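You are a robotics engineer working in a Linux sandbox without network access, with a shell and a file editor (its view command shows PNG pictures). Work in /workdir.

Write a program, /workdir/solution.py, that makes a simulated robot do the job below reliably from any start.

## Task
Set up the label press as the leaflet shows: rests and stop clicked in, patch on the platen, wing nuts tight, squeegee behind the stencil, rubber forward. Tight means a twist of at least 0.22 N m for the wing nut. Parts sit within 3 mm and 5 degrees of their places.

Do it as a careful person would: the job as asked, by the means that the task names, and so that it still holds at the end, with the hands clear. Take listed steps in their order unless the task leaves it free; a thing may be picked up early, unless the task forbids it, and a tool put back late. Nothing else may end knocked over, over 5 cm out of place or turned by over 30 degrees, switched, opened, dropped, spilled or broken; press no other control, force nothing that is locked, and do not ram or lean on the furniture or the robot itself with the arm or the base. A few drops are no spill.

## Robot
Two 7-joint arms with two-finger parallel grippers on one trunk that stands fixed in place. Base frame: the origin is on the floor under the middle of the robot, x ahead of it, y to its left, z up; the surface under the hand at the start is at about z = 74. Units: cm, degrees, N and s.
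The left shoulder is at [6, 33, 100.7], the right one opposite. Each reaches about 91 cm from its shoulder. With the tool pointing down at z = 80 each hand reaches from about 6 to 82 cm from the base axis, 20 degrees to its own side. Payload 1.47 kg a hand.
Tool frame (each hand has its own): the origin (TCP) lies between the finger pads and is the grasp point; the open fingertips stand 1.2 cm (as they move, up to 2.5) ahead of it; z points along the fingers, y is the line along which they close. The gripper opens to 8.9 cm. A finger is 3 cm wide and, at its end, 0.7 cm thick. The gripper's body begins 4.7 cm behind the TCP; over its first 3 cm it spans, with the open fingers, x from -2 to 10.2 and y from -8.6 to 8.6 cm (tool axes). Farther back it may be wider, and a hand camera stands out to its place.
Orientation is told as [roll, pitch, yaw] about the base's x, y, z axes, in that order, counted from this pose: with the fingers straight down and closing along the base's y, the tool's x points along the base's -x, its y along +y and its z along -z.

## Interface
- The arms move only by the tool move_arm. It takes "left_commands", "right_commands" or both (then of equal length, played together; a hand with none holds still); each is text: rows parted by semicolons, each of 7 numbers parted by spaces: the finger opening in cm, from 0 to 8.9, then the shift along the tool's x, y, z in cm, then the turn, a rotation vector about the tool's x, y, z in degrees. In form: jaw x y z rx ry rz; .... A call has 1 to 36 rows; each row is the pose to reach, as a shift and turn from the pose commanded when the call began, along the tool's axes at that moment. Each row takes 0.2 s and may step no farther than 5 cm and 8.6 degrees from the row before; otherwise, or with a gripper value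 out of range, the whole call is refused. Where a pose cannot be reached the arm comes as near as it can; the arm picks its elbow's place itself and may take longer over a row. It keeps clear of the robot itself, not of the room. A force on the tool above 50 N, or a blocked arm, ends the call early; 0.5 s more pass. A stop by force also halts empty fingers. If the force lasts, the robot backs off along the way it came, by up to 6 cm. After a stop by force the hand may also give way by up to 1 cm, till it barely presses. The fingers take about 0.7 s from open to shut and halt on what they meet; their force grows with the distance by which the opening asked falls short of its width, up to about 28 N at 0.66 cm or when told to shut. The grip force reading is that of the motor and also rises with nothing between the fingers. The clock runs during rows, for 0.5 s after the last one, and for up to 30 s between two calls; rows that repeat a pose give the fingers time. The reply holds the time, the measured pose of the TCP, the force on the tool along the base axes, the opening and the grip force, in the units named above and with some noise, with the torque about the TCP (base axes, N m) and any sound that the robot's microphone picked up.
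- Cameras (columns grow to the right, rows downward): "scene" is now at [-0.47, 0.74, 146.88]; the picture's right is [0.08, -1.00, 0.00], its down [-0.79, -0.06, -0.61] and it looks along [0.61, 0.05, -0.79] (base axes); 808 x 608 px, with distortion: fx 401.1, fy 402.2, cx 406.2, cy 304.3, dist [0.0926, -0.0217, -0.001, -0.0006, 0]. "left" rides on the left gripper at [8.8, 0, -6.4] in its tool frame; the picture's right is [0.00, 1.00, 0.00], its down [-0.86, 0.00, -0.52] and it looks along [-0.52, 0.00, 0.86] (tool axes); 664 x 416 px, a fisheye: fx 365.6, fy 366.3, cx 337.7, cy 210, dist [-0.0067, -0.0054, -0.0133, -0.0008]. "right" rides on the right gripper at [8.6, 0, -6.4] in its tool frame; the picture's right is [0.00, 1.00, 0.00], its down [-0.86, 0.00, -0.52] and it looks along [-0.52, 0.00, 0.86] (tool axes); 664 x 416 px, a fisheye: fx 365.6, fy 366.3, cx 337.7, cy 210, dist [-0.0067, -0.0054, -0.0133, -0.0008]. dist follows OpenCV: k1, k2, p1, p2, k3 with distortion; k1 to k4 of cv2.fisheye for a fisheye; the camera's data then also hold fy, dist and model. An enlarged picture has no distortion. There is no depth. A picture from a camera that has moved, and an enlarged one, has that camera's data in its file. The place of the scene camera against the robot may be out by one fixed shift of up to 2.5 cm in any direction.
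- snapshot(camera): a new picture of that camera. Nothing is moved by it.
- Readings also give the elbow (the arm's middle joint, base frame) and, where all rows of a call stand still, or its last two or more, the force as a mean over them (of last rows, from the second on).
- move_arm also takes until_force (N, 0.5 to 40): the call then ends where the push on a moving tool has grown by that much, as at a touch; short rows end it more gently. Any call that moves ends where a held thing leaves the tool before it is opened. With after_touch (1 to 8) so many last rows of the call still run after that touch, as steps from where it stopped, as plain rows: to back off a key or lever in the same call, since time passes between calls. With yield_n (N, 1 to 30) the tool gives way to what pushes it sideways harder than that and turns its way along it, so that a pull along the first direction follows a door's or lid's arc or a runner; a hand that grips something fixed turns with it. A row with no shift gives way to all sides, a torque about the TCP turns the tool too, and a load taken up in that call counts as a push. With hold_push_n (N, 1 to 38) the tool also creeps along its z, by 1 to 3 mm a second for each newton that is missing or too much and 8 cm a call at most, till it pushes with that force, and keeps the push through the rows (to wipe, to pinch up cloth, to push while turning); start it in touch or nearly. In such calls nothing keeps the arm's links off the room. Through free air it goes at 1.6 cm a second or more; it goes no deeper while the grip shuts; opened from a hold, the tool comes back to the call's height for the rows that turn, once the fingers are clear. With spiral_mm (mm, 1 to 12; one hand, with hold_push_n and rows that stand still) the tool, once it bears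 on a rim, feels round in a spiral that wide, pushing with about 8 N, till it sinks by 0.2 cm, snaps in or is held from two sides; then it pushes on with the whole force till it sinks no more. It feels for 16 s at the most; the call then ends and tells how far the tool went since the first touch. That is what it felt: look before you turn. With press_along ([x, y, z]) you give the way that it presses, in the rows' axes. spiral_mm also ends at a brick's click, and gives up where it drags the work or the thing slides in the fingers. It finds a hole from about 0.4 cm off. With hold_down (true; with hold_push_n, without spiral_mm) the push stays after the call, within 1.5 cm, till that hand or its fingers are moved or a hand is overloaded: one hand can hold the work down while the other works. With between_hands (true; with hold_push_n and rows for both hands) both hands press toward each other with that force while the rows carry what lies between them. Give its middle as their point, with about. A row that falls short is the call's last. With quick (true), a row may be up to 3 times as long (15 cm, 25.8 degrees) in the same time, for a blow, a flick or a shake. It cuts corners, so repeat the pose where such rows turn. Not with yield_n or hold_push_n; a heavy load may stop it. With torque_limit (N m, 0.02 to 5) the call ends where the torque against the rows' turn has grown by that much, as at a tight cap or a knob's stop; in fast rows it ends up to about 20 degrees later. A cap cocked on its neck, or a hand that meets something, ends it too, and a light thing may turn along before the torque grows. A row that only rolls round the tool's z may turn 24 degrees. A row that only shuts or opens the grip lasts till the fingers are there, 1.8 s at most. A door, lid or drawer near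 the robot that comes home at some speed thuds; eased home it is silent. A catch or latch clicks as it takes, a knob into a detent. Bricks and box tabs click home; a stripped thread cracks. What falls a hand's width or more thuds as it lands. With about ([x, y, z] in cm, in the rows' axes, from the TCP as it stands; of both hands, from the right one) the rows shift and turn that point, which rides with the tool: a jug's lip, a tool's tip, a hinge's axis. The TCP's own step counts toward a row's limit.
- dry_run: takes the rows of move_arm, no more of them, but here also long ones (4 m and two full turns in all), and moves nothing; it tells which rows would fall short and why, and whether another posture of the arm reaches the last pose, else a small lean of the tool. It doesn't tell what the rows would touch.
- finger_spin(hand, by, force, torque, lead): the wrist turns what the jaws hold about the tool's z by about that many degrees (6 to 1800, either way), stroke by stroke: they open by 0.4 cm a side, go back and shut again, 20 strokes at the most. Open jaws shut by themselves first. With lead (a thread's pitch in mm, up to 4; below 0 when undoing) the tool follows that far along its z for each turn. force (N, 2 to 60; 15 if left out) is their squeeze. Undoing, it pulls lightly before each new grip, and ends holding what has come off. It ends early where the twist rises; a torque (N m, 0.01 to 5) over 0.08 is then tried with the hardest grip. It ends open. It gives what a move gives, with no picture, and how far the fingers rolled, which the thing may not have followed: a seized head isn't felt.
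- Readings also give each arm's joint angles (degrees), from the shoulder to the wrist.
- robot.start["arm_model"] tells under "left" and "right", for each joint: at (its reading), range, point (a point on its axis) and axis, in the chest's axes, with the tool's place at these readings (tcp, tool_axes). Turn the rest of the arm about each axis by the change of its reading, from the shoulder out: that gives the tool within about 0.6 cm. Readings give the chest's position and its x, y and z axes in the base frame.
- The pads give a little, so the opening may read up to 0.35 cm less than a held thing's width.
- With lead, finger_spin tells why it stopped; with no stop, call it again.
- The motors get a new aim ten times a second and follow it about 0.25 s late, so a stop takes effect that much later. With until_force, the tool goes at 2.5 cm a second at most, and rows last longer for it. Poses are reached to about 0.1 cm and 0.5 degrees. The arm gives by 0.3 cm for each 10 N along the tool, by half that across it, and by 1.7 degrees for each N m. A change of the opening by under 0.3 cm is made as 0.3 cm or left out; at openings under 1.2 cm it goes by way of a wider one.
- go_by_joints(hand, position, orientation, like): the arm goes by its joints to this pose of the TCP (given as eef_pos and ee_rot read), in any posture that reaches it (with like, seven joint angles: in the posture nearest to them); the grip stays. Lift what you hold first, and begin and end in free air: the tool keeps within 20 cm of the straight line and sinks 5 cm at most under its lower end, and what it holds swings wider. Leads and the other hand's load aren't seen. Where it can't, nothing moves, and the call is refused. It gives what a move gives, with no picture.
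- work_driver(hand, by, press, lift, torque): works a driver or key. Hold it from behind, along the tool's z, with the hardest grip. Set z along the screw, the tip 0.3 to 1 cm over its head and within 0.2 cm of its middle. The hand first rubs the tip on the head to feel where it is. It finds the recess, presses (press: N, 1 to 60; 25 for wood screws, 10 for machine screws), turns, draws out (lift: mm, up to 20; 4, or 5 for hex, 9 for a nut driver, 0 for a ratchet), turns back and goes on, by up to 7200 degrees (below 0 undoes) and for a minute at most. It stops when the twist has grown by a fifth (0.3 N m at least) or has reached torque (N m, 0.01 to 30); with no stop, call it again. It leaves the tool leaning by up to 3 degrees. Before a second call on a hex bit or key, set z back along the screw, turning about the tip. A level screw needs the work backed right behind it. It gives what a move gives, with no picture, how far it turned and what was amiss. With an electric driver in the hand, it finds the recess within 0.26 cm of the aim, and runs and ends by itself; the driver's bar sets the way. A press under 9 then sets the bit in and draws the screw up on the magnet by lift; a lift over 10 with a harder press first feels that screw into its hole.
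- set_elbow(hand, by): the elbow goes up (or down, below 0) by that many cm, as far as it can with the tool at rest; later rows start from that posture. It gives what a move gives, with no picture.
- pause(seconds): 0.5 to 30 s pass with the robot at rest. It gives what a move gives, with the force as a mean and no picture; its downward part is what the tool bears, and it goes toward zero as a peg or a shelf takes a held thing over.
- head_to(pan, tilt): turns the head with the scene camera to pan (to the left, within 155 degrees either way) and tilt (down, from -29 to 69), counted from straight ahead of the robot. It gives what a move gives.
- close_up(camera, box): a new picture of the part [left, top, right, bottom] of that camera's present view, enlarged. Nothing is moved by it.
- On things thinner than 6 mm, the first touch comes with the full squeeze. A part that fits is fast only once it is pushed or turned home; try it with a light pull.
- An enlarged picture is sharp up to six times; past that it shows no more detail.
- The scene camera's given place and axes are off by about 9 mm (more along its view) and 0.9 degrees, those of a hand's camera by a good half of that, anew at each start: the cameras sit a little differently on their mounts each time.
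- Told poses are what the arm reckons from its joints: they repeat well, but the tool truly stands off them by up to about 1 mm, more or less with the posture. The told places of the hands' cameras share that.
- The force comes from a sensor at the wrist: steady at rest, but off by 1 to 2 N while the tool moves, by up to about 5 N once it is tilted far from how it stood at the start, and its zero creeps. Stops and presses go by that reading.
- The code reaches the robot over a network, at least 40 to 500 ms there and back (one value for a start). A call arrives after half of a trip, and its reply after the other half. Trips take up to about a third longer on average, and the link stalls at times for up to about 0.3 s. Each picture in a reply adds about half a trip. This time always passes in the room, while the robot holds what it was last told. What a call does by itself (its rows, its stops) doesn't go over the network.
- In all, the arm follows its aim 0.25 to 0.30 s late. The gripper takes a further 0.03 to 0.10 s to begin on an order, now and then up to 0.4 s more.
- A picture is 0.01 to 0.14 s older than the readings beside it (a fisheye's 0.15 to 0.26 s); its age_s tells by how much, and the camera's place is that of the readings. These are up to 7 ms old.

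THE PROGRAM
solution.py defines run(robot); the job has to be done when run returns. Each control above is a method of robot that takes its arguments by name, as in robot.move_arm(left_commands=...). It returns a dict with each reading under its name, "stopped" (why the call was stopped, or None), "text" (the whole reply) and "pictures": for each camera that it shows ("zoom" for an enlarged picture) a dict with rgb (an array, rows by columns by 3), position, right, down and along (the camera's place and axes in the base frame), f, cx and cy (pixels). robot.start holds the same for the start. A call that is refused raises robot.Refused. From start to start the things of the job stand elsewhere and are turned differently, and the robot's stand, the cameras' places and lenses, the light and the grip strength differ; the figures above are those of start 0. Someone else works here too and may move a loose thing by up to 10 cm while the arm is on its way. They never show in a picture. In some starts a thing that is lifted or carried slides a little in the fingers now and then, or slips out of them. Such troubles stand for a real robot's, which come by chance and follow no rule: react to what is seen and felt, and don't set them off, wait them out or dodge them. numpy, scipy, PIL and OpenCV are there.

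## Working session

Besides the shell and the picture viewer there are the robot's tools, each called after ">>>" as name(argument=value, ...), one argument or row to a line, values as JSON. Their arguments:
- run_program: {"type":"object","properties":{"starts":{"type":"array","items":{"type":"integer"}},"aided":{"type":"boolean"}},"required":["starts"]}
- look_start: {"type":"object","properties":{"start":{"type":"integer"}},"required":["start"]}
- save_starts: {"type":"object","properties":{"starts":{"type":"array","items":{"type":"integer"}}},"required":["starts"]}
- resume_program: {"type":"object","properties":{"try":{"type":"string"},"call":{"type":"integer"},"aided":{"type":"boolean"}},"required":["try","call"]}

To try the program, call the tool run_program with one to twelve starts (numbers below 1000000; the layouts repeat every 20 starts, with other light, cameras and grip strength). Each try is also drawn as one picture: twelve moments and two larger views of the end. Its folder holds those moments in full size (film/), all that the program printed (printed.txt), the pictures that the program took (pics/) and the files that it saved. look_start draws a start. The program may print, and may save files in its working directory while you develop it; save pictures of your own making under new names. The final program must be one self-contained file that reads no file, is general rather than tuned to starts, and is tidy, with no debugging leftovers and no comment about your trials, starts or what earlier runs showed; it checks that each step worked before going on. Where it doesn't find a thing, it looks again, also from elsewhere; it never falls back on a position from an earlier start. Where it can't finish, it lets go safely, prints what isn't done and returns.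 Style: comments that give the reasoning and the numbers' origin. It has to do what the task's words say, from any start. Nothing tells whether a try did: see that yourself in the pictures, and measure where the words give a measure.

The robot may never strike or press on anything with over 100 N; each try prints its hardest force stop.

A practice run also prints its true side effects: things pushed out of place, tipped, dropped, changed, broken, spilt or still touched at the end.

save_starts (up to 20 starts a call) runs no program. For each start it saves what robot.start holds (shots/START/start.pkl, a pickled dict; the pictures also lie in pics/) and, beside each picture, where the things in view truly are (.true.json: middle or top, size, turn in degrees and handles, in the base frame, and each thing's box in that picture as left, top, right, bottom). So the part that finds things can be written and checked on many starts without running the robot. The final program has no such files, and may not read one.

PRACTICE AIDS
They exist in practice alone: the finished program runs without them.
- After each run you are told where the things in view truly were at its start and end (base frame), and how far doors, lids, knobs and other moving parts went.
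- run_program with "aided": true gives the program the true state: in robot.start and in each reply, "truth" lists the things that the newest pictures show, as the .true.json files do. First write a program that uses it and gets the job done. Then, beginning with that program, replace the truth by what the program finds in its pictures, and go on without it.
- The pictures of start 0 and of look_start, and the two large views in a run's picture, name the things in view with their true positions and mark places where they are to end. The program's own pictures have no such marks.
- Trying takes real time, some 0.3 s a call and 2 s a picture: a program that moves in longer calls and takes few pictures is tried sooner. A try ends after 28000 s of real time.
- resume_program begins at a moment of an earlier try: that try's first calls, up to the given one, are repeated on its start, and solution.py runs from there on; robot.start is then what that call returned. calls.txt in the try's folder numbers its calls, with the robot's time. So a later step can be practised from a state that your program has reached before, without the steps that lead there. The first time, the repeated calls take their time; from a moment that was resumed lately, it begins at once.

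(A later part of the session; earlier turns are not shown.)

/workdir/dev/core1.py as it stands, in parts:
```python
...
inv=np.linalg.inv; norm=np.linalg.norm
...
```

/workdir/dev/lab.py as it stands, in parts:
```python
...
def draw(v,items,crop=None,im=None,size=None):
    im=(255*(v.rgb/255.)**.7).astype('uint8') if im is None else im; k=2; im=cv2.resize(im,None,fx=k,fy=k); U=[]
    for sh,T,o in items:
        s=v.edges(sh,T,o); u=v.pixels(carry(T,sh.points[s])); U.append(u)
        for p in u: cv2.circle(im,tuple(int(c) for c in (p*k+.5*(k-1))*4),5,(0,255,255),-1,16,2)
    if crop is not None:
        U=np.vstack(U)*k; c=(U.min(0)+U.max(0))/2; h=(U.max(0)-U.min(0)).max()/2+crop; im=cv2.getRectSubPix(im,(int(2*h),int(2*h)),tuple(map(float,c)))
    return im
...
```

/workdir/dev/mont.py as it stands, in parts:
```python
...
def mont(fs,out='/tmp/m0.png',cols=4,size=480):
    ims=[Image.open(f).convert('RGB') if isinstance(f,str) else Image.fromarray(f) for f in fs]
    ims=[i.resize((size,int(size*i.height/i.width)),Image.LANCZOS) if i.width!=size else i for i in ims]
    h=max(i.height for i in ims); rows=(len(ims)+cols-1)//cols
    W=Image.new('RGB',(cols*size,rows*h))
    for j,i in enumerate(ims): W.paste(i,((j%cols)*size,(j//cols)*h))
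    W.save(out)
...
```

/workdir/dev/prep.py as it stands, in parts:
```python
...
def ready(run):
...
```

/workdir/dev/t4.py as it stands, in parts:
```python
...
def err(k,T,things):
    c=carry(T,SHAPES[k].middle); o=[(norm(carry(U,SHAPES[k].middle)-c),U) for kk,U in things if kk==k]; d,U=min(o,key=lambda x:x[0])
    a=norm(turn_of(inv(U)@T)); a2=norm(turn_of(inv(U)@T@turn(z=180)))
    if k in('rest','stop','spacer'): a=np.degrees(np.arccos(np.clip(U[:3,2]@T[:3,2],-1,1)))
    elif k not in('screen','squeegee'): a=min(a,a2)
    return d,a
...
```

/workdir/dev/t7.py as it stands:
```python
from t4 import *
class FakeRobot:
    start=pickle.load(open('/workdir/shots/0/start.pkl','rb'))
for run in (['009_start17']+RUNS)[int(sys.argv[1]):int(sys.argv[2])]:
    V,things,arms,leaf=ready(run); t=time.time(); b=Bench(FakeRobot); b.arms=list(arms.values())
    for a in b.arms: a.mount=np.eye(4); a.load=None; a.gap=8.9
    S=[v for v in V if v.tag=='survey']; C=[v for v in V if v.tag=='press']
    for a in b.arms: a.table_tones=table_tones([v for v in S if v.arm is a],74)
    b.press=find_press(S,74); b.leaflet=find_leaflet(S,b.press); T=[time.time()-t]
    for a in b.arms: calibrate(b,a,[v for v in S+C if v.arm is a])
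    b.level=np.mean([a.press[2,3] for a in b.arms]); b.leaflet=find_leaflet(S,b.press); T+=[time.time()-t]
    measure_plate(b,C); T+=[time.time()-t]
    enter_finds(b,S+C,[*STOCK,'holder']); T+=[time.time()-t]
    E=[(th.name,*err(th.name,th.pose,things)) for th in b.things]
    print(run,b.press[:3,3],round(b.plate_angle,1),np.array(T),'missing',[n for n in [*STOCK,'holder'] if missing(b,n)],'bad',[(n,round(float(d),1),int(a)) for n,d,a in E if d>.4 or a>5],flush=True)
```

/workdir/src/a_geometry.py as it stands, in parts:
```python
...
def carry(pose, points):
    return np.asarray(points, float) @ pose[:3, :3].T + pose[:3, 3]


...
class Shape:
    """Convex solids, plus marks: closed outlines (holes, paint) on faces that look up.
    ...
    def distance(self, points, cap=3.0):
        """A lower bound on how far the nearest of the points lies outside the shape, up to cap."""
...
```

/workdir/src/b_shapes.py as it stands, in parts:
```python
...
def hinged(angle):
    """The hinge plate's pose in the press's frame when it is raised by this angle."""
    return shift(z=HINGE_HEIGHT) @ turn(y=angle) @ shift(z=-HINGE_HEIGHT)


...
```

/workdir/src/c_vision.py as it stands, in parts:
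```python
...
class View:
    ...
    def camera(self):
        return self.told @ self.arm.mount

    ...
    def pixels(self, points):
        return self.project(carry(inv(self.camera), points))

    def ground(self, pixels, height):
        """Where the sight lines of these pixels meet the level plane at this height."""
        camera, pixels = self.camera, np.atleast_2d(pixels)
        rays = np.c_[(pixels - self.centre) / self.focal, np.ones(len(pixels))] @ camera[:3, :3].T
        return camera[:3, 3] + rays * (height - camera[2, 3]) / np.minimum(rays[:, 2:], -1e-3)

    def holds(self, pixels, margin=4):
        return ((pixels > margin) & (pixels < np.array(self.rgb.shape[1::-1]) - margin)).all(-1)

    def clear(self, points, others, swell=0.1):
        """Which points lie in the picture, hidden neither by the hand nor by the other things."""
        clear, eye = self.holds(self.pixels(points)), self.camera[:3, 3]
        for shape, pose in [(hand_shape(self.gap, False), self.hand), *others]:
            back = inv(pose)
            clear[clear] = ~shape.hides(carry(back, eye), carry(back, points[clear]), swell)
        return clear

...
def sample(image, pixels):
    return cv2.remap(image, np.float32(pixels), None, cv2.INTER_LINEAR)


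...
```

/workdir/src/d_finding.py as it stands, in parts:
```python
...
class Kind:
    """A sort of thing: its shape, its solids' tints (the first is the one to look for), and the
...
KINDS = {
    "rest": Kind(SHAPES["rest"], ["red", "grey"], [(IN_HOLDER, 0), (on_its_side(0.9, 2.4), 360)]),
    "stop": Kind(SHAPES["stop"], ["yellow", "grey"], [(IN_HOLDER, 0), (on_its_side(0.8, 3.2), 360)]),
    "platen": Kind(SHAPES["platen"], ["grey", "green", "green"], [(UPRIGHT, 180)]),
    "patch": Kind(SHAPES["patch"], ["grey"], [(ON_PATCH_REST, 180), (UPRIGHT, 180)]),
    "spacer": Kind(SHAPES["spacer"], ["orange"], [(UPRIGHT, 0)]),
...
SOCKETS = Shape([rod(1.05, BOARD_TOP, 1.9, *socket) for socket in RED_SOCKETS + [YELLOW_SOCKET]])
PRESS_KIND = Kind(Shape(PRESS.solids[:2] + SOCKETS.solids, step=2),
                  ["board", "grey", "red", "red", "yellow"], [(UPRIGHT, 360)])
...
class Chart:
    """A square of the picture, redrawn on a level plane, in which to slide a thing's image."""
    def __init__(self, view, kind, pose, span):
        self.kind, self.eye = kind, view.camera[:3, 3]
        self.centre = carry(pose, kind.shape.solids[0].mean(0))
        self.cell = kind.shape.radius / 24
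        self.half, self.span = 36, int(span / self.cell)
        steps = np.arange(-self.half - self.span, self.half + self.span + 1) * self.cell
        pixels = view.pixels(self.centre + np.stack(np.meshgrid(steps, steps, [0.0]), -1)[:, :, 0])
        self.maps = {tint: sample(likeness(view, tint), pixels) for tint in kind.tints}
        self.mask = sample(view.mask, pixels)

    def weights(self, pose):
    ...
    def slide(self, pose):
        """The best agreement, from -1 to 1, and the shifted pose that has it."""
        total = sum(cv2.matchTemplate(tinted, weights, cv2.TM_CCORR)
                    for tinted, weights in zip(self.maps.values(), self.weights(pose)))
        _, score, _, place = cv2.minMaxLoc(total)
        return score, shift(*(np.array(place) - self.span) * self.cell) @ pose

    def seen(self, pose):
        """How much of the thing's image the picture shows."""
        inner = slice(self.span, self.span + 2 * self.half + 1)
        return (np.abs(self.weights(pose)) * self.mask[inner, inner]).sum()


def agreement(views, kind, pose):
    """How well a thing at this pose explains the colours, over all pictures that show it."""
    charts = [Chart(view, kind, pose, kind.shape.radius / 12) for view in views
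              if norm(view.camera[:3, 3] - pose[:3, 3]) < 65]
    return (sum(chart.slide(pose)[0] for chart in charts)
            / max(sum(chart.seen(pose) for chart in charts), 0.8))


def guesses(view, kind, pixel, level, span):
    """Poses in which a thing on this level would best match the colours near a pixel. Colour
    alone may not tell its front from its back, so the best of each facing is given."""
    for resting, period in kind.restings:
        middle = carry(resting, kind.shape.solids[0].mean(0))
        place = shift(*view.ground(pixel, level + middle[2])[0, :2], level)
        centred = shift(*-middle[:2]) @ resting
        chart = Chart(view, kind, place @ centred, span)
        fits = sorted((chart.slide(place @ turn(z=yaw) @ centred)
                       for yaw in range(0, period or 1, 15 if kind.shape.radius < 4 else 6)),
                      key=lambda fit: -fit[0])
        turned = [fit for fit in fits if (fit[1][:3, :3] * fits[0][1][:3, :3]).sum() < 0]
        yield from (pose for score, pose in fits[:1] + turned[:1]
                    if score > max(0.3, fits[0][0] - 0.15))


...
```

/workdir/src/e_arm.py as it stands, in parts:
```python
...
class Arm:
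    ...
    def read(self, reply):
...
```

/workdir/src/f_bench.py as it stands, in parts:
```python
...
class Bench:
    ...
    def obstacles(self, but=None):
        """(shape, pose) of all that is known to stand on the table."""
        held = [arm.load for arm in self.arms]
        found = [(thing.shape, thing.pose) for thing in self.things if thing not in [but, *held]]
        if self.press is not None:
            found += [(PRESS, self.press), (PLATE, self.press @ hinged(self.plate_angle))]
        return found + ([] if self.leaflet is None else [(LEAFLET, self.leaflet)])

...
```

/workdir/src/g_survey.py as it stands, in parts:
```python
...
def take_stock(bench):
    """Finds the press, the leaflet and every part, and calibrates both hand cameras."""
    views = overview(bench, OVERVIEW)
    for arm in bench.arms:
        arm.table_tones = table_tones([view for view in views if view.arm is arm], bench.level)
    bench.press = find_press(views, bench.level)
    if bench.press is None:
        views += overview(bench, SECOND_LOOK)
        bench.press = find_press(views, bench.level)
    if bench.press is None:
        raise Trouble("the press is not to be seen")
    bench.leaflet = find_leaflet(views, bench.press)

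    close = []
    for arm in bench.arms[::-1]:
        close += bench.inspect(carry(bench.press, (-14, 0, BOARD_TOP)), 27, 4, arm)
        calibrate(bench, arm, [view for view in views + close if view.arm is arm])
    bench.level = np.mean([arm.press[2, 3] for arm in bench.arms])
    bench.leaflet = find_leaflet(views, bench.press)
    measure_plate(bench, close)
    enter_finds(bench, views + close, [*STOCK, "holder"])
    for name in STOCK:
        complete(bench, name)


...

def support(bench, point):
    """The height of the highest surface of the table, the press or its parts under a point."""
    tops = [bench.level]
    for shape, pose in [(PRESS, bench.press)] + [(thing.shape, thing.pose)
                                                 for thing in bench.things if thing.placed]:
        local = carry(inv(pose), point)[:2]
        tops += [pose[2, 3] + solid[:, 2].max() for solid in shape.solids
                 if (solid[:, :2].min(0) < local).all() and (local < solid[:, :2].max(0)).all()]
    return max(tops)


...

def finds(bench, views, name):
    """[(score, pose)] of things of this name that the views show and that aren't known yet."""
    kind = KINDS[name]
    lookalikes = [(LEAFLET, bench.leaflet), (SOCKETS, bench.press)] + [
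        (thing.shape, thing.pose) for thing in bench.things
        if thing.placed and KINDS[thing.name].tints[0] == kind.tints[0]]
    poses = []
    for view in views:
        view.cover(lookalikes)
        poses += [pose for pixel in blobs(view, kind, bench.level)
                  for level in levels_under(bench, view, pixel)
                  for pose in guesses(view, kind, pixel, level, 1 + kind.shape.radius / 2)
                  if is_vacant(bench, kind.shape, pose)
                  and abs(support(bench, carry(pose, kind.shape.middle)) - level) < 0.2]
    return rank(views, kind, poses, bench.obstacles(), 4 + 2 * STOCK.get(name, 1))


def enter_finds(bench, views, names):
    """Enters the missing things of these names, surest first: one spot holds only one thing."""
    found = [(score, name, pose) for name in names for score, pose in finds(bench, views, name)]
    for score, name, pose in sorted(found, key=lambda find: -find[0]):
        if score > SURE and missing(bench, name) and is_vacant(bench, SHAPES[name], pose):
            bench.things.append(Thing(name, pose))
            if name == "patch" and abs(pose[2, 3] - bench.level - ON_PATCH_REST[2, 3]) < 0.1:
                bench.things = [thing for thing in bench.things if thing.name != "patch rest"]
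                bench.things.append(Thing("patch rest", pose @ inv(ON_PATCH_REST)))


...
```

```bash
cd /workdir; python - <<'E'
s=open('/workdir/src/g_survey.py').read()
a=s.index("def support"); b=s.index("def finds")
s=s[:a]+'''def support(bench, points):
    """The height of the highest surface of the table, the press or its parts under each point."""
    tops = np.full(len(points), bench.level)
    for shape, pose in [(PRESS, bench.press)] + [(thing.shape, thing.pose)
                                                 for thing in bench.things if thing.placed]:
        local = carry(inv(pose), points)
        for solid in shape.solids:
            over = ((solid.min(0) < local) & (local < solid.max(0)))[:, :2].all(1)
            tops[over] = np.maximum(tops[over], pose[2, 3] + solid[:, 2].max())
    return tops


def levels_under(bench, view, pixel):
    """The levels on which a thing seen at this pixel could rest: the table, and the surfaces of
    the press that its sight line meets."""
    heights = bench.level + np.arange(0, 9, 0.25)
    tops = support(bench, view.ground(np.tile(pixel, (len(heights), 1)), heights[:, None] + 0.5))
    return {bench.level, *tops[np.abs(tops - heights) <= 0.13]}


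def is_vacant(bench, shape, pose):
    """Whether a find lies within the arms' range, and not where another thing is known to be."""
    def core(shape, pose):
        return carry(pose, [shape.solids[0].mean(0)])

    x, y, _ = core(shape, pose)[0]
    return 15 < x < 95 and abs(y) < 75 and all(
        other.distance(core(shape, inv(place) @ pose), 0.1) > 0
        and shape.distance(core(other, inv(pose) @ place), 0.1) > 0
        for other, place in bench.obstacles())


'''+s[b:]
s=s.replace("abs(support(bench, carry(pose, kind.shape.middle)) - level)","abs(support(bench, carry(pose, [kind.shape.middle]))[0] - level)")
open('/workdir/src/g_survey.py','w').write(s)
E
cd dev; python -m cProfile -s cumtime t7.py 5 6 | head -45 | cut -c1-150
cat > /tmp/x.py <<'E'
import sys; sys.path.insert(0,'/workdir/dev')
from t4 import *
V,things,arms,leaf=ready('010_start104')
T=[T for k,T in things if k=='spacer' and T[0,3]>60][0]
ims=[draw(v,[(SHAPES['spacer'],T,None)],crop=90) for v in V if v.tag in('survey','press') and v.holds(v.pixels(T[:3,3]))]
mont(ims,cols=6,size=220)
E
python /tmp/x.py
```

```text
010_start104 [59.55 -0.2  73.98] 70.8 [ 3.89  7.18  9.49 61.65] missing ['rest', 'spacer'] bad []
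         6529132 function calls (6507631 primitive calls) in 63.880 seconds

   Ordered by: cumulative time

   ncalls  tottime  percall  cumtime  percall filename:lineno(function)
    399/1    0.010    0.000   63.882   63.882 {built-in method builtins.exec}
        1    0.002    0.002   63.882   63.882 t7.py:1(<module>)
        1    0.001    0.001   52.161   52.161 g_survey.py:157(enter_finds)
       10    0.028    0.003   52.149    5.215 g_survey.py:140(finds)
      806    0.031    0.000   37.468    0.046 {built-in method builtins.sorted}
    23152    0.812    0.000   30.635    0.001 d_finding.py:101(slide)
     1111    0.102    0.000   27.178    0.024 d_finding.py:122(guesses)
24191/17849    0.461    0.000   26.573    0.001 {built-in method builtins.sum}
    17483    0.145    0.000   24.361    0.001 d_finding.py:130(<genexpr>)
       11    0.004    0.000   24.295    2.209 d_finding.py:164(rank)
    53977    0.095    0.000   22.484    0.000 d_finding.py:103(<genexpr>)
    30825   22.389    0.001   22.389    0.001 {matchTemplate}
       60    1.410    0.024   14.934    0.249 c_vision.py:110(align)
      502    0.098    0.000   14.246    0.028 d_finding.py:114(agreement)
      468    0.029    0.000   13.069    0.028 d_finding.py:167(<genexpr>)
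     3860    1.191    0.000   12.813    0.003 c_vision.py:138(edge_rows)
       47    0.006    0.000   10.227    0.218 d_finding.py:149(settle)
     7015    0.609    0.000    8.171    0.001 d_finding.py:73(__init__)
    29494    3.513    0.000    7.452    0.000 d_finding.py:83(weights)
     6844    0.015    0.000    6.914    0.001 d_finding.py:118(<genexpr>)
     3860    0.400    0.000    6.723    0.002 c_vision.py:76(edges)
    17368    3.074    0.000    4.850    0.000 a_geometry.py:106(hides)
     3726    0.204    0.000    4.774    0.001 c_vision.py:68(clear)
   417336    4.719    0.000    4.719    0.000 {method 'reduce' of 'numpy.ufunc' objects}
    12227    3.094    0.000    3.959    0.000 d_finding.py:52(likeness)
    23874    0.312    0.000    3.529    0.000 c_vision.py:95(sample)
    23874    3.217    0.000    3.217    0.000 {remap}
    12472    0.071    0.000    3.048    0.000 c_vision.py:56(pixels)
     2383    0.778    0.000    2.852    0.001 c_vision.py:87(contrast)
        1    0.000    0.000    2.833    2.833 g_survey.py:35(find_press)
       57    0.006    0.000    2.638    0.046 __init__.py:1(<module>)
      140    0.054    0.000    2.539    0.018 d_finding.py:138(blobs)
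        2    0.001    0.000    2.473    1.237 g_survey.py:44(calibrate)
    34610    0.040    0.000    2.351    0.000 {built-in method builtins.max}
        1    0.000    0.000    2.310    2.310 g_survey.py:68(measure_plate)
       10    0.000    0.000    2.310    0.231 g_survey.py:76(<genexpr>)
        9    0.001    0.000    2.310    0.257 g_survey.py:70(fit)
   129073    1.983    0.000    2.040    0.000 a_geometry.py:33(carry)
        2    0.199    0.100    1.849    0.924 d_finding.py:180(find_leaflet)
```

View /tmp/m0.png

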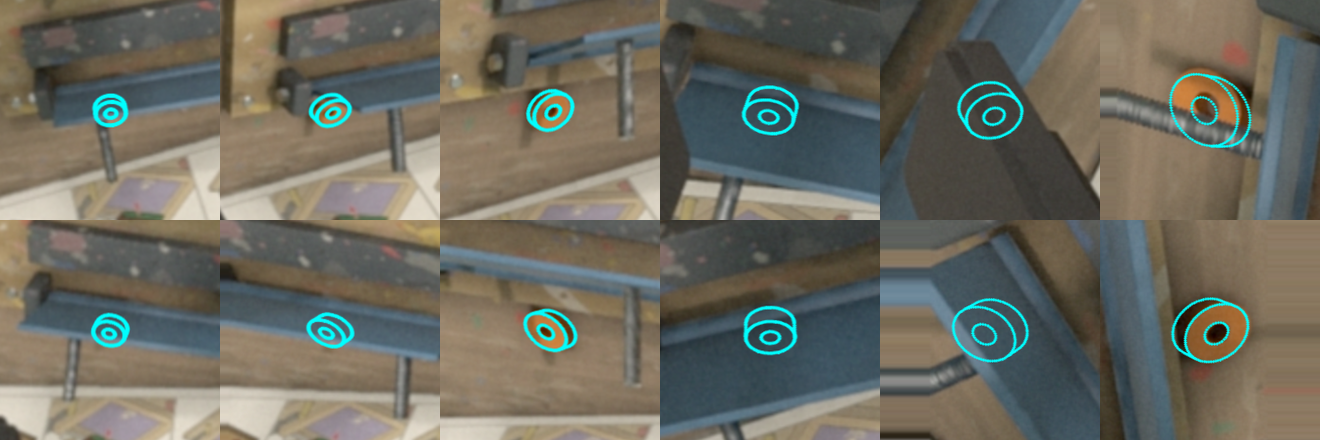

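```bash
cd /workdir; python - <<'E'
s=open('/workdir/src/d_finding.py').read()
a=s.index("    def seen"); b=s.index("def guesses")
s=s[:a].rstrip()+'''


def agreement(views, kind, pose, others):
    """How well a thing at this pose explains the colours, over all pictures that show it."""
    points = carry(pose, kind.shape.points[::len(kind.shape.points) // 40])
    shown = [(view, view.clear(points, others, -0.1).mean()) for view in views
             if norm(view.camera[:3, 3] - pose[:3, 3]) < 65]
    shown = [(view, share) for view, share in shown if share > 0.3]
    return (sum(Chart(view, kind, pose, kind.shape.radius / 12).slide(pose)[0] for view, _ in shown)
            / max(sum(share for _, share in shown), 0.8))


'''+s[b:]
s=s.replace("        self.mask = sample(view.mask, pixels)\n","")
s=s.replace("agreement(views, kind, pose)","agreement(views, kind, pose, others)")
open('/workdir/src/d_finding.py','w').write(s)
s=open('/workdir/src/g_survey.py').read()
s=s.replace("enter_finds(bench, views + close,","enter_finds(bench, views,")
open('/workdir/src/g_survey.py','w').write(s)
s=open('/workdir/dev/t7.py').read()
s=s.replace("enter_finds(b,S+C,","F={}; f0=finds\n    def finds(b,v,n): F[n]=f0(b,v,n); return F[n]\n    enter_finds(b,S,").replace("    E=[","    finds=f0\n    print({n:[(round(float(s),2),)+((round(float(err(n,T,things)[0]),1),int(err(n,T,things)[1])) if err(n,T,things)[0]>.4 or err(n,T,things)[1]>8 else ()) for s,T in l if s>.45] for n,l in F.items()}) if len(sys.argv)>3 else 0\n    E=[")
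open('/workdir/dev/t7.py','w').write(s)
E
cd dev; (python t7.py 0 7 > /tmp/a.txt 2>&1 & python t7.py 7 13 > /tmp/b.txt 2>&1; wait); cat /tmp/a.txt /tmp/b.txt; python t7.py 5 6 v
```

```text
009_start17 [64.52 -0.07 74.  ] 71.2 [ 3.96  7.97 11.74 32.26] missing ['rest'] bad []
010_start100 [69.67 10.02 74.05] 70.7 [ 3.72  6.63  8.64 31.45] missing ['rest'] bad []
010_start101 [64.59 14.9  74.03] 70.6 [ 3.85  6.93  9.07 32.2 ] missing ['rest'] bad []
010_start102 [54.55  9.95 74.06] 70.9 [ 3.71  6.85  9.53 30.18] missing ['holder'] bad []
010_start103 [59.6   5.02 74.07] 70.7 [ 3.67  6.83  9.11 31.65] missing ['holder'] bad []
010_start104 [59.55 -0.2  73.98] 70.8 [ 3.52  6.38  8.52 31.03] missing ['rest'] bad []
010_start106 [59.61  5.06 74.05] 70.7 [ 3.58  6.54  8.69 28.71] missing ['rest'] bad []
010_start109 [59.58  4.95 74.04] 70.7 [ 3.71  6.63  8.59 32.06] missing ['rest'] bad []
010_start110 [54.53 15.05 74.09] 70.7 [ 3.5   6.37  8.37 29.96] missing ['holder'] bad []
010_start112 [54.47 -4.77 74.05] 70.7 [ 3.74  6.82  9.18 33.66] missing ['rest'] bad [('bar', 37.8, 13)]
010_start113 [54.52  4.85 73.97] 70.7 [ 3.75  7.02  9.28 31.8 ] missing ['holder'] bad []
010_start114 [54.37 -0.04 73.86] 70.8 [ 3.51  6.41  8.48 30.22] missing ['holder'] bad []
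010_start116 [59.59  9.98 74.06] 70.7 [ 3.33  6.45  8.5  27.42] missing ['holder'] bad []
{}
010_start104 [59.55 -0.2  73.98] 70.8 [ 3.85  6.83  8.93 30.63] missing ['rest'] bad []
```

```bash
cd /workdir; python - <<'E'
s=open('/workdir/src/g_survey.py').read()
s=s.replace("""    def core(shape, pose):
        return carry(pose, [shape.solids[0].mean(0)])
""","""    def core(shape, pose):  # a point inside it, off its middle, where there may be a hole
        return carry(pose, [0.7 * shape.solids[0].mean(0) + 0.3 * shape.solids[0][0]])
""")
open('/workdir/src/g_survey.py','w').write(s)
s=open('/workdir/dev/t7.py').read()
s=s.replace("    F={}; f0=finds\n    def finds(b,v,n): F[n]=f0(b,v,n); return F[n]\n","    F={}; G=sys.modules['lab'].__dict__; f0=G['finds']\n    def ff(b,v,n): F[n]=f0(b,v,n); return F[n]\n    G['finds']=ff\n").replace("    finds=f0\n","    G['finds']=f0\n")
s+='''    if len(sys.argv)>4:
        n=sys.argv[4]; mont([draw(v,[(SHAPES[n],T,[]) for s,T in F[n][:3]]) for v in S],cols=3,size=520)
'''
open('/workdir/dev/t7.py','w').write(s)
E
cd dev; python t7.py 9 10 v bar
```

```text
{'rest': [(0.66,), (0.65,)], 'stop': [(0.65,)], 'platen': [(0.76,), (0.49, 3.1, 0), (0.45, 3.2, 0)], 'patch': [(0.85,), (0.84,), (0.81, 1.6, 0), (0.8, 1.6, 0), (0.67, 59.7, 1), (0.65, 18.3, 2)], 'spacer': [(0.77,), (0.74,)], 'screen': [(0.81,), (0.75, 1.0, 179)], 'bar': [(0.9, 37.8, 13), (0.89,), (0.78, 36.8, 13), (0.72, 34.9, 11), (0.57, 63.9, 11), (0.52, 41.0, 11)], 'nut': [(0.65,), (0.62,)], 'squeegee': [(0.65,)], 'holder': [(0.7,), (0.55, 51.8, 9)]}
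010_start112 [54.47 -4.77 74.05] 70.7 [ 3.65  6.23  8.25 25.91] missing [] bad [('bar', 37.8, 13)]
```

View /tmp/m0.png

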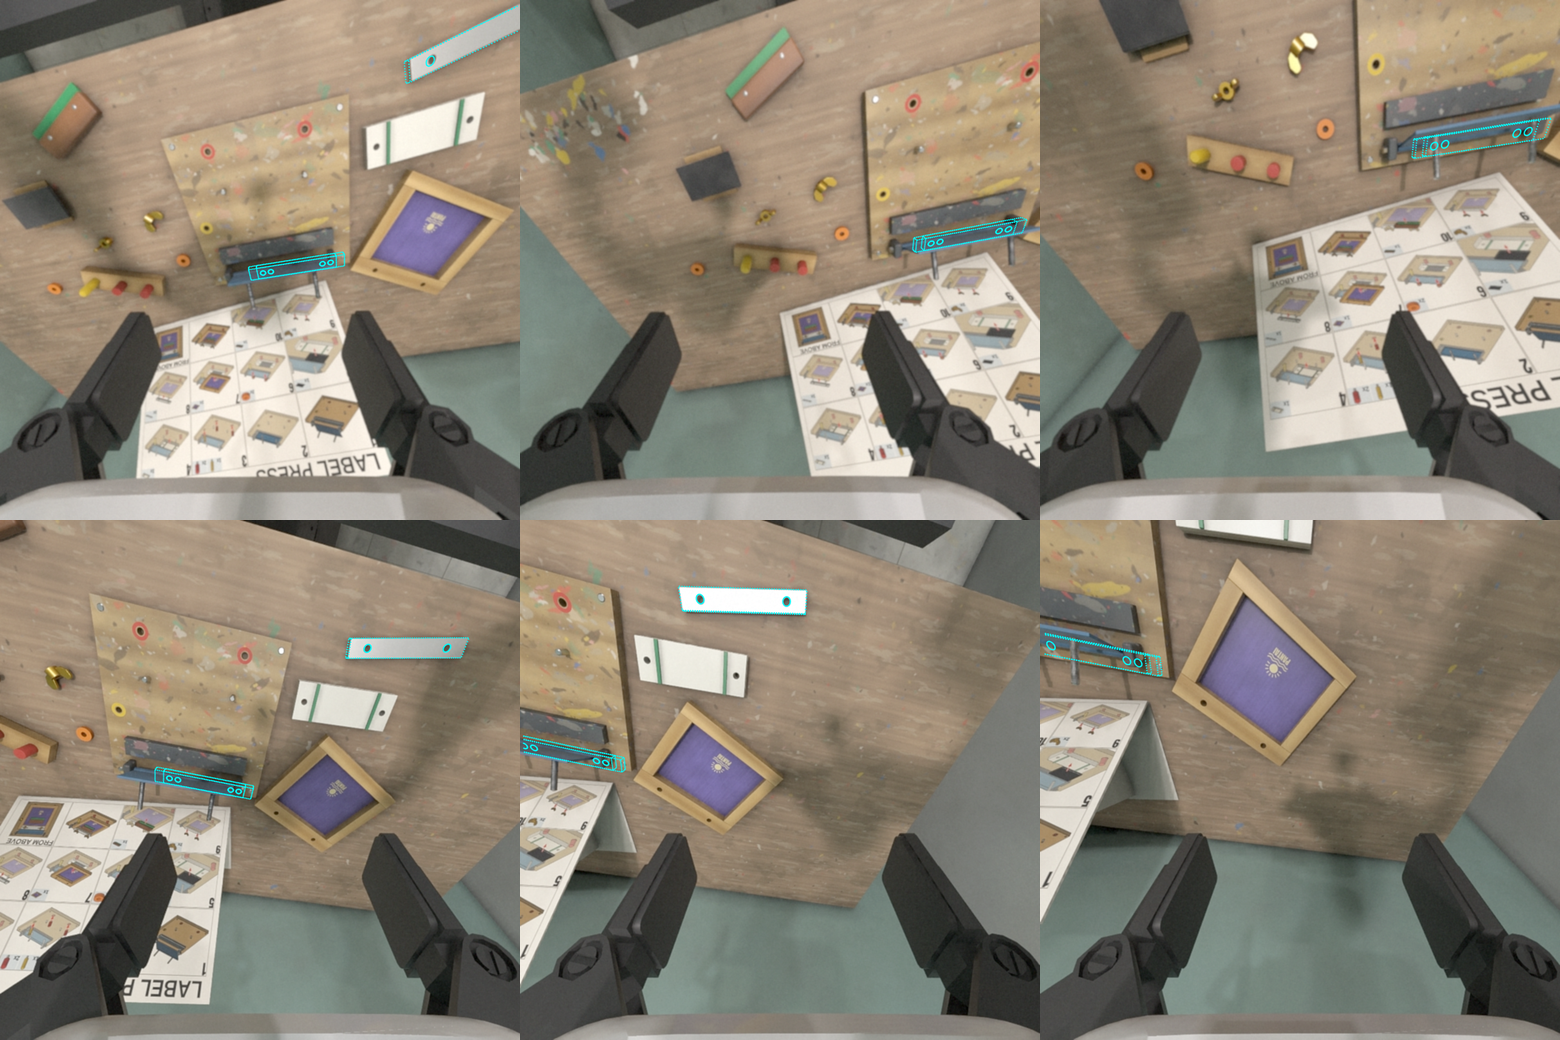

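```bash
cd /workdir; python - <<'E'
s=open('/workdir/src/d_finding.py').read()
a=s.index("    shown = [(view, view.clear"); b=s.index("def guesses")
s=s[:a]+'''    total = weight = 0.0
    for view in views:
        share = view.clear(points, []).mean() if norm(view.camera[:3, 3] - pose[:3, 3]) < 65 else 0
        if share > 0.4 and view.clear(points, others, -0.1).mean() > 0.6 * share:
            total += Chart(view, kind, pose, kind.shape.radius / 12).slide(pose)[0]
            weight += share
    return total / max(weight, 0.8)


'''+s[b:]
s=s.replace("PRESS_KIND = Kind(Shape(PRESS.solids[:2] +","FITTINGS = Shape(PRESS.solids[1:4], step=2)\nPRESS_KIND = Kind(Shape(PRESS.solids[:2] +")
open('/workdir/src/d_finding.py','w').write(s)
s=open('/workdir/src/g_survey.py').read()
a=s.index("    lookalikes = ["); b=s.index("    poses = []\n    for view")
s=s[:a]+'''    lookalikes = [(LEAFLET, bench.leaflet)] + [
        (thing.shape, thing.pose) for thing in bench.things
        if thing.placed and KINDS[thing.name].tints[0] == kind.tints[0]]
    if kind.tints[0] == "grey":
        lookalikes += [(FITTINGS, bench.press), (PLATE, bench.press @ hinged(bench.plate_angle))]
    else:
        lookalikes += [(SOCKETS, bench.press)]
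'''+s[b:]
open('/workdir/src/g_survey.py','w').write(s)
E
cd dev; (python t7.py 0 7 v > /tmp/a.txt 2>&1 & python t7.py 7 13 v > /tmp/b.txt 2>&1; wait); cat /tmp/a.txt /tmp/b.txt | tr -d "' " | sed 's/,)/)/g'
```

```text
{rest:[(0.7),(0.69),(0.59,0.9,179)],stop:[(0.68)],platen:[(0.78),(0.45,3.1,0)],patch:[(0.86),(0.77,1.6,0),(0.73,2.1,0),(0.64,2.7,1),(0.6,64.2,7),(0.49,64.3,7)],spacer:[(0.81),(0.8)],screen:[(0.84),(0.77,0.1,179)],bar:[(0.87),(0.46,22.8,16),(0.45,20.2,14)],nut:[(0.77),(0.7),(0.7),(0.47,0.4,90)],squeegee:[(0.79)],holder:[(0.79),(0.5,56.6,35)]}
009_start17[64.52-0.0774.]71.2[3.567.5211.0628.33]missing[]bad[]
{rest:[(0.63),(0.62)],stop:[(0.61)],platen:[(0.73)],patch:[(0.84),(0.84),(0.77,1.9,0),(0.77,1.9,0),(0.71,1.8,0),(0.59,69.8,25)],spacer:[(0.8),(0.79)],screen:[(0.82),(0.76,0.1,179)],bar:[(0.87),(0.46,15.8,43)],nut:[(0.71),(0.69),(0.5,0.5,90),(0.49,0.6,90),(0.48,0.5,90),(0.48,0.5,90)],squeegee:[(0.69)],holder:[(0.74),(0.6,72.2,13),(0.6,72.2,13),(0.49,0.5,13),(0.46,61.4,13),(0.46,58.0,83)]}
010_start100[69.6710.0274.05]70.7[3.76.818.6821.63]missing[]bad[]
{rest:[(0.64),(0.63)],stop:[(0.63)],platen:[(0.77),(0.76)],patch:[(0.85),(0.85),(0.77,1.8,1),(0.77,1.8,1),(0.73,1.7,0),(0.64,73.4,7)],spacer:[(0.81),(0.81)],screen:[(0.84),(0.78,1.1,179)],bar:[(0.87),(0.47,25.0,15),(0.46,25.0,15)],nut:[(0.77),(0.73),(0.73),(0.49,0.5,90),(0.46,0.7,98),(0.46,0.8,91),(0.45,0.8,91)],squeegee:[(0.74)],holder:[(0.7),(0.7),(0.59,61.4,0),(0.59,61.4,0)]}
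010_start101[64.5914.974.03]70.6[3.596.748.828.12]missing[]bad[]
{rest:[(0.7),(0.67)],stop:[(0.63),(0.46,42.5,90),(0.45,41.2,90)],platen:[(0.8),(0.79),(0.46,3.1,0),(0.46,3.1,0)],patch:[(0.87),(0.75,1.6,0),(0.72,1.9,0),(0.7,68.6,28),(0.63,68.7,23),(0.55,71.7,27)],spacer:[(0.84),(0.82)],screen:[(0.83),(0.76,1.0,179)],bar:[(0.79),(0.79),(0.52,64.3,1),(0.5,64.3,0),(0.49,14.7,4),(0.48,20.1,3)],nut:[(0.78),(0.72),(0.72)],squeegee:[(0.77)],holder:[(0.68),(0.68),(0.64,49.8,85)]}
010_start102[54.559.9574.06]70.9[3.686.588.7124.38]missing[]bad[]
{rest:[(0.69),(0.67)],stop:[(0.65)],platen:[(0.73),(0.72)],patch:[(0.86),(0.79,1.6,0),(0.72,2.0,0),(0.66,69.0,16),(0.66,69.0,16),(0.53,65.8,17)],spacer:[(0.79),(0.77)],screen:[(0.83),(0.78,0.1,179)],bar:[(0.87),(0.45,7.5,8)],nut:[(0.7),(0.6)],squeegee:[(0.74)],holder:[(0.66),(0.5,62.7,29),(0.45,62.7,34)]}
010_start103[59.65.0274.07]70.7[3.837.19.2226.34]missing[]bad[]
{rest:[(0.69),(0.65)],stop:[(0.68)],platen:[(0.73),(0.73)],patch:[(0.85),(0.76,1.7,0),(0.67,72.3,18),(0.67,72.3,18),(0.58,73.4,18),(0.5,75.6,17)],spacer:[(0.81),(0.75)],screen:[(0.83),(0.78,0.9,179)],bar:[(0.82),(0.51,47.5,55),(0.46,17.8,25),(0.46,17.8,25)],nut:[(0.72),(0.72),(0.68),(0.49,0.4,90),(0.49,0.4,90),(0.46,0.3,90)],squeegee:[(0.72)],holder:[(0.71),(0.71),(0.58,73.0,1),(0.58,73.0,1),(0.55,68.1,9)]}
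010_start104[59.55-0.273.98]70.8[3.436.538.8727.77]missing[]bad[]
{rest:[(0.64),(0.61)],stop:[(0.65)],platen:[(0.77)],patch:[(0.85),(0.85),(0.71,2.2,0),(0.7,2.2,0),(0.66,1.6,0),(0.66,1.6,0)],spacer:[(0.75),(0.75)],screen:[(0.83),(0.76,0.1,179),(0.69,0.8,90),(0.67,1.7,90)],bar:[(0.86),(0.52,45.1,77)],nut:[(0.79),(0.72),(0.72),(0.48,0.5,90),(0.48,0.5,90),(0.46,0.5,91)],squeegee:[(0.79)],holder:[(0.67),(0.66),(0.5,53.3,36)]}
010_start106[59.615.0674.05]70.7[3.566.628.6824.91]missing[]bad[]
{rest:[(0.65),(0.64)],stop:[(0.62)],platen:[(0.78),(0.77),(0.48,3.0,0),(0.48,3.0,0)],patch:[(0.87),(0.87),(0.81,1.6,0),(0.76,1.9,0),(0.69,58.5,1),(0.65,58.4,6)],spacer:[(0.82),(0.75)],screen:[(0.85),(0.77,1.1,179)],bar:[(0.85),(0.46,9.8,1),(0.46,9.8,1),(0.45,6.4,1),(0.45,6.4,1)],nut:[(0.77),(0.71),(0.45,0.8,97),(0.45,0.8,97)],squeegee:[(0.8)],holder:[(0.69),(0.69),(0.57,49.8,40),(0.55,44.9,49)]}
010_start109[59.584.9574.04]70.7[3.366.318.4126.83]missing[]bad[]
{rest:[(0.7),(0.69)],stop:[(0.67)],platen:[(0.8),(0.46,3.2,0)],patch:[(0.88),(0.88),(0.8,1.6,0),(0.8,1.6,0),(0.68,65.0,14),(0.58,68.2,14)],spacer:[(0.76),(0.73)],screen:[(0.82),(0.75,1.1,179)],bar:[(0.86),(0.86),(0.63,47.8,1),(0.51,47.8,2),(0.49,12.8,11),(0.46,13.3,0)],nut:[(0.77),(0.76),(0.48,0.4,91),(0.47,0.4,90),(0.46,38.3,94),(0.46,0.9,95),(0.46,0.5,92)],squeegee:[(0.75)],holder:[(0.66),(0.48,55.2,8)]}
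010_start110[54.5315.0574.09]70.7[3.396.458.4922.66]missing[]bad[]
{rest:[(0.66),(0.65)],stop:[(0.65)],platen:[(0.76),(0.46,3.1,0)],patch:[(0.85),(0.84),(0.81,1.6,0),(0.8,1.6,0),(0.66,59.7,1),(0.65,18.3,2)],spacer:[(0.77),(0.74)],screen:[(0.81),(0.75,1.0,179)],bar:[(0.89),(0.57,63.9,11),(0.56,63.9,11),(0.52,41.0,11),(0.5,10.6,12),(0.46,20.4,13)],nut:[(0.65),(0.62)],squeegee:[(0.65)],holder:[(0.7),(0.54,51.8,9)]}
010_start112[54.47-4.7774.05]70.7[2.595.567.7426.15]missing[]bad[]
{rest:[(0.71),(0.71)],stop:[(0.65)],platen:[(0.8),(0.79),(0.47,3.1,0)],patch:[(0.87),(0.87),(0.78,1.7,0),(0.73,2.2,0),(0.71,1.6,5),(0.67,69.9,5)],spacer:[(0.85),(0.76)],screen:[(0.82),(0.76,1.0,179)],bar:[(0.88),(0.88),(0.47,42.8,1),(0.47,12.9,5)],nut:[(0.67),(0.67),(0.49,0.4,90),(0.48,0.4,90)],squeegee:[(0.71)],holder:[(0.7),(0.56,74.0,9),(0.55,73.9,9),(0.55,69.2,12),(0.51,62.3,80)]}
010_start113[54.524.8573.97]70.7[3.546.478.6424.1]missing[]bad[]
{rest:[(0.72),(0.71)],stop:[(0.67)],platen:[(0.78),(0.78),(0.49,3.1,0),(0.49,3.1,0)],patch:[(0.88),(0.87),(0.78,1.7,0),(0.78,1.7,0),(0.75,2.2,0),(0.7,66.6,11)],spacer:[(0.8),(0.8)],screen:[(0.82),(0.76,0.1,179)],bar:[(0.86),(0.61,59.9,2),(0.54,61.2,72),(0.49,11.7,11)],nut:[(0.65),(0.65),(0.64)],squeegee:[(0.75)],holder:[(0.69),(0.59,56.8,52),(0.55,54.8,55)]}
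010_start114[54.37-0.0473.86]70.8[3.466.268.4724.85]missing[]bad[]
{rest:[(0.7),(0.67)],stop:[(0.67)],platen:[(0.79),(0.79)],patch:[(0.86),(0.77,1.6,0),(0.74,1.8,2),(0.7,68.0,22),(0.62,68.2,27),(0.55,71.4,22)],spacer:[(0.81),(0.77)],screen:[(0.83),(0.76,0.2,179)],bar:[(0.82),(0.5,48.0,84),(0.48,11.5,87),(0.48,11.5,87),(0.47,12.2,87)],nut:[(0.73),(0.73),(0.71)],squeegee:[(0.76)],holder:[(0.7),(0.7),(0.46,69.4,16)]}
010_start116[59.599.9874.06]70.7[2.675.867.9925.5]missing[]bad[]
```

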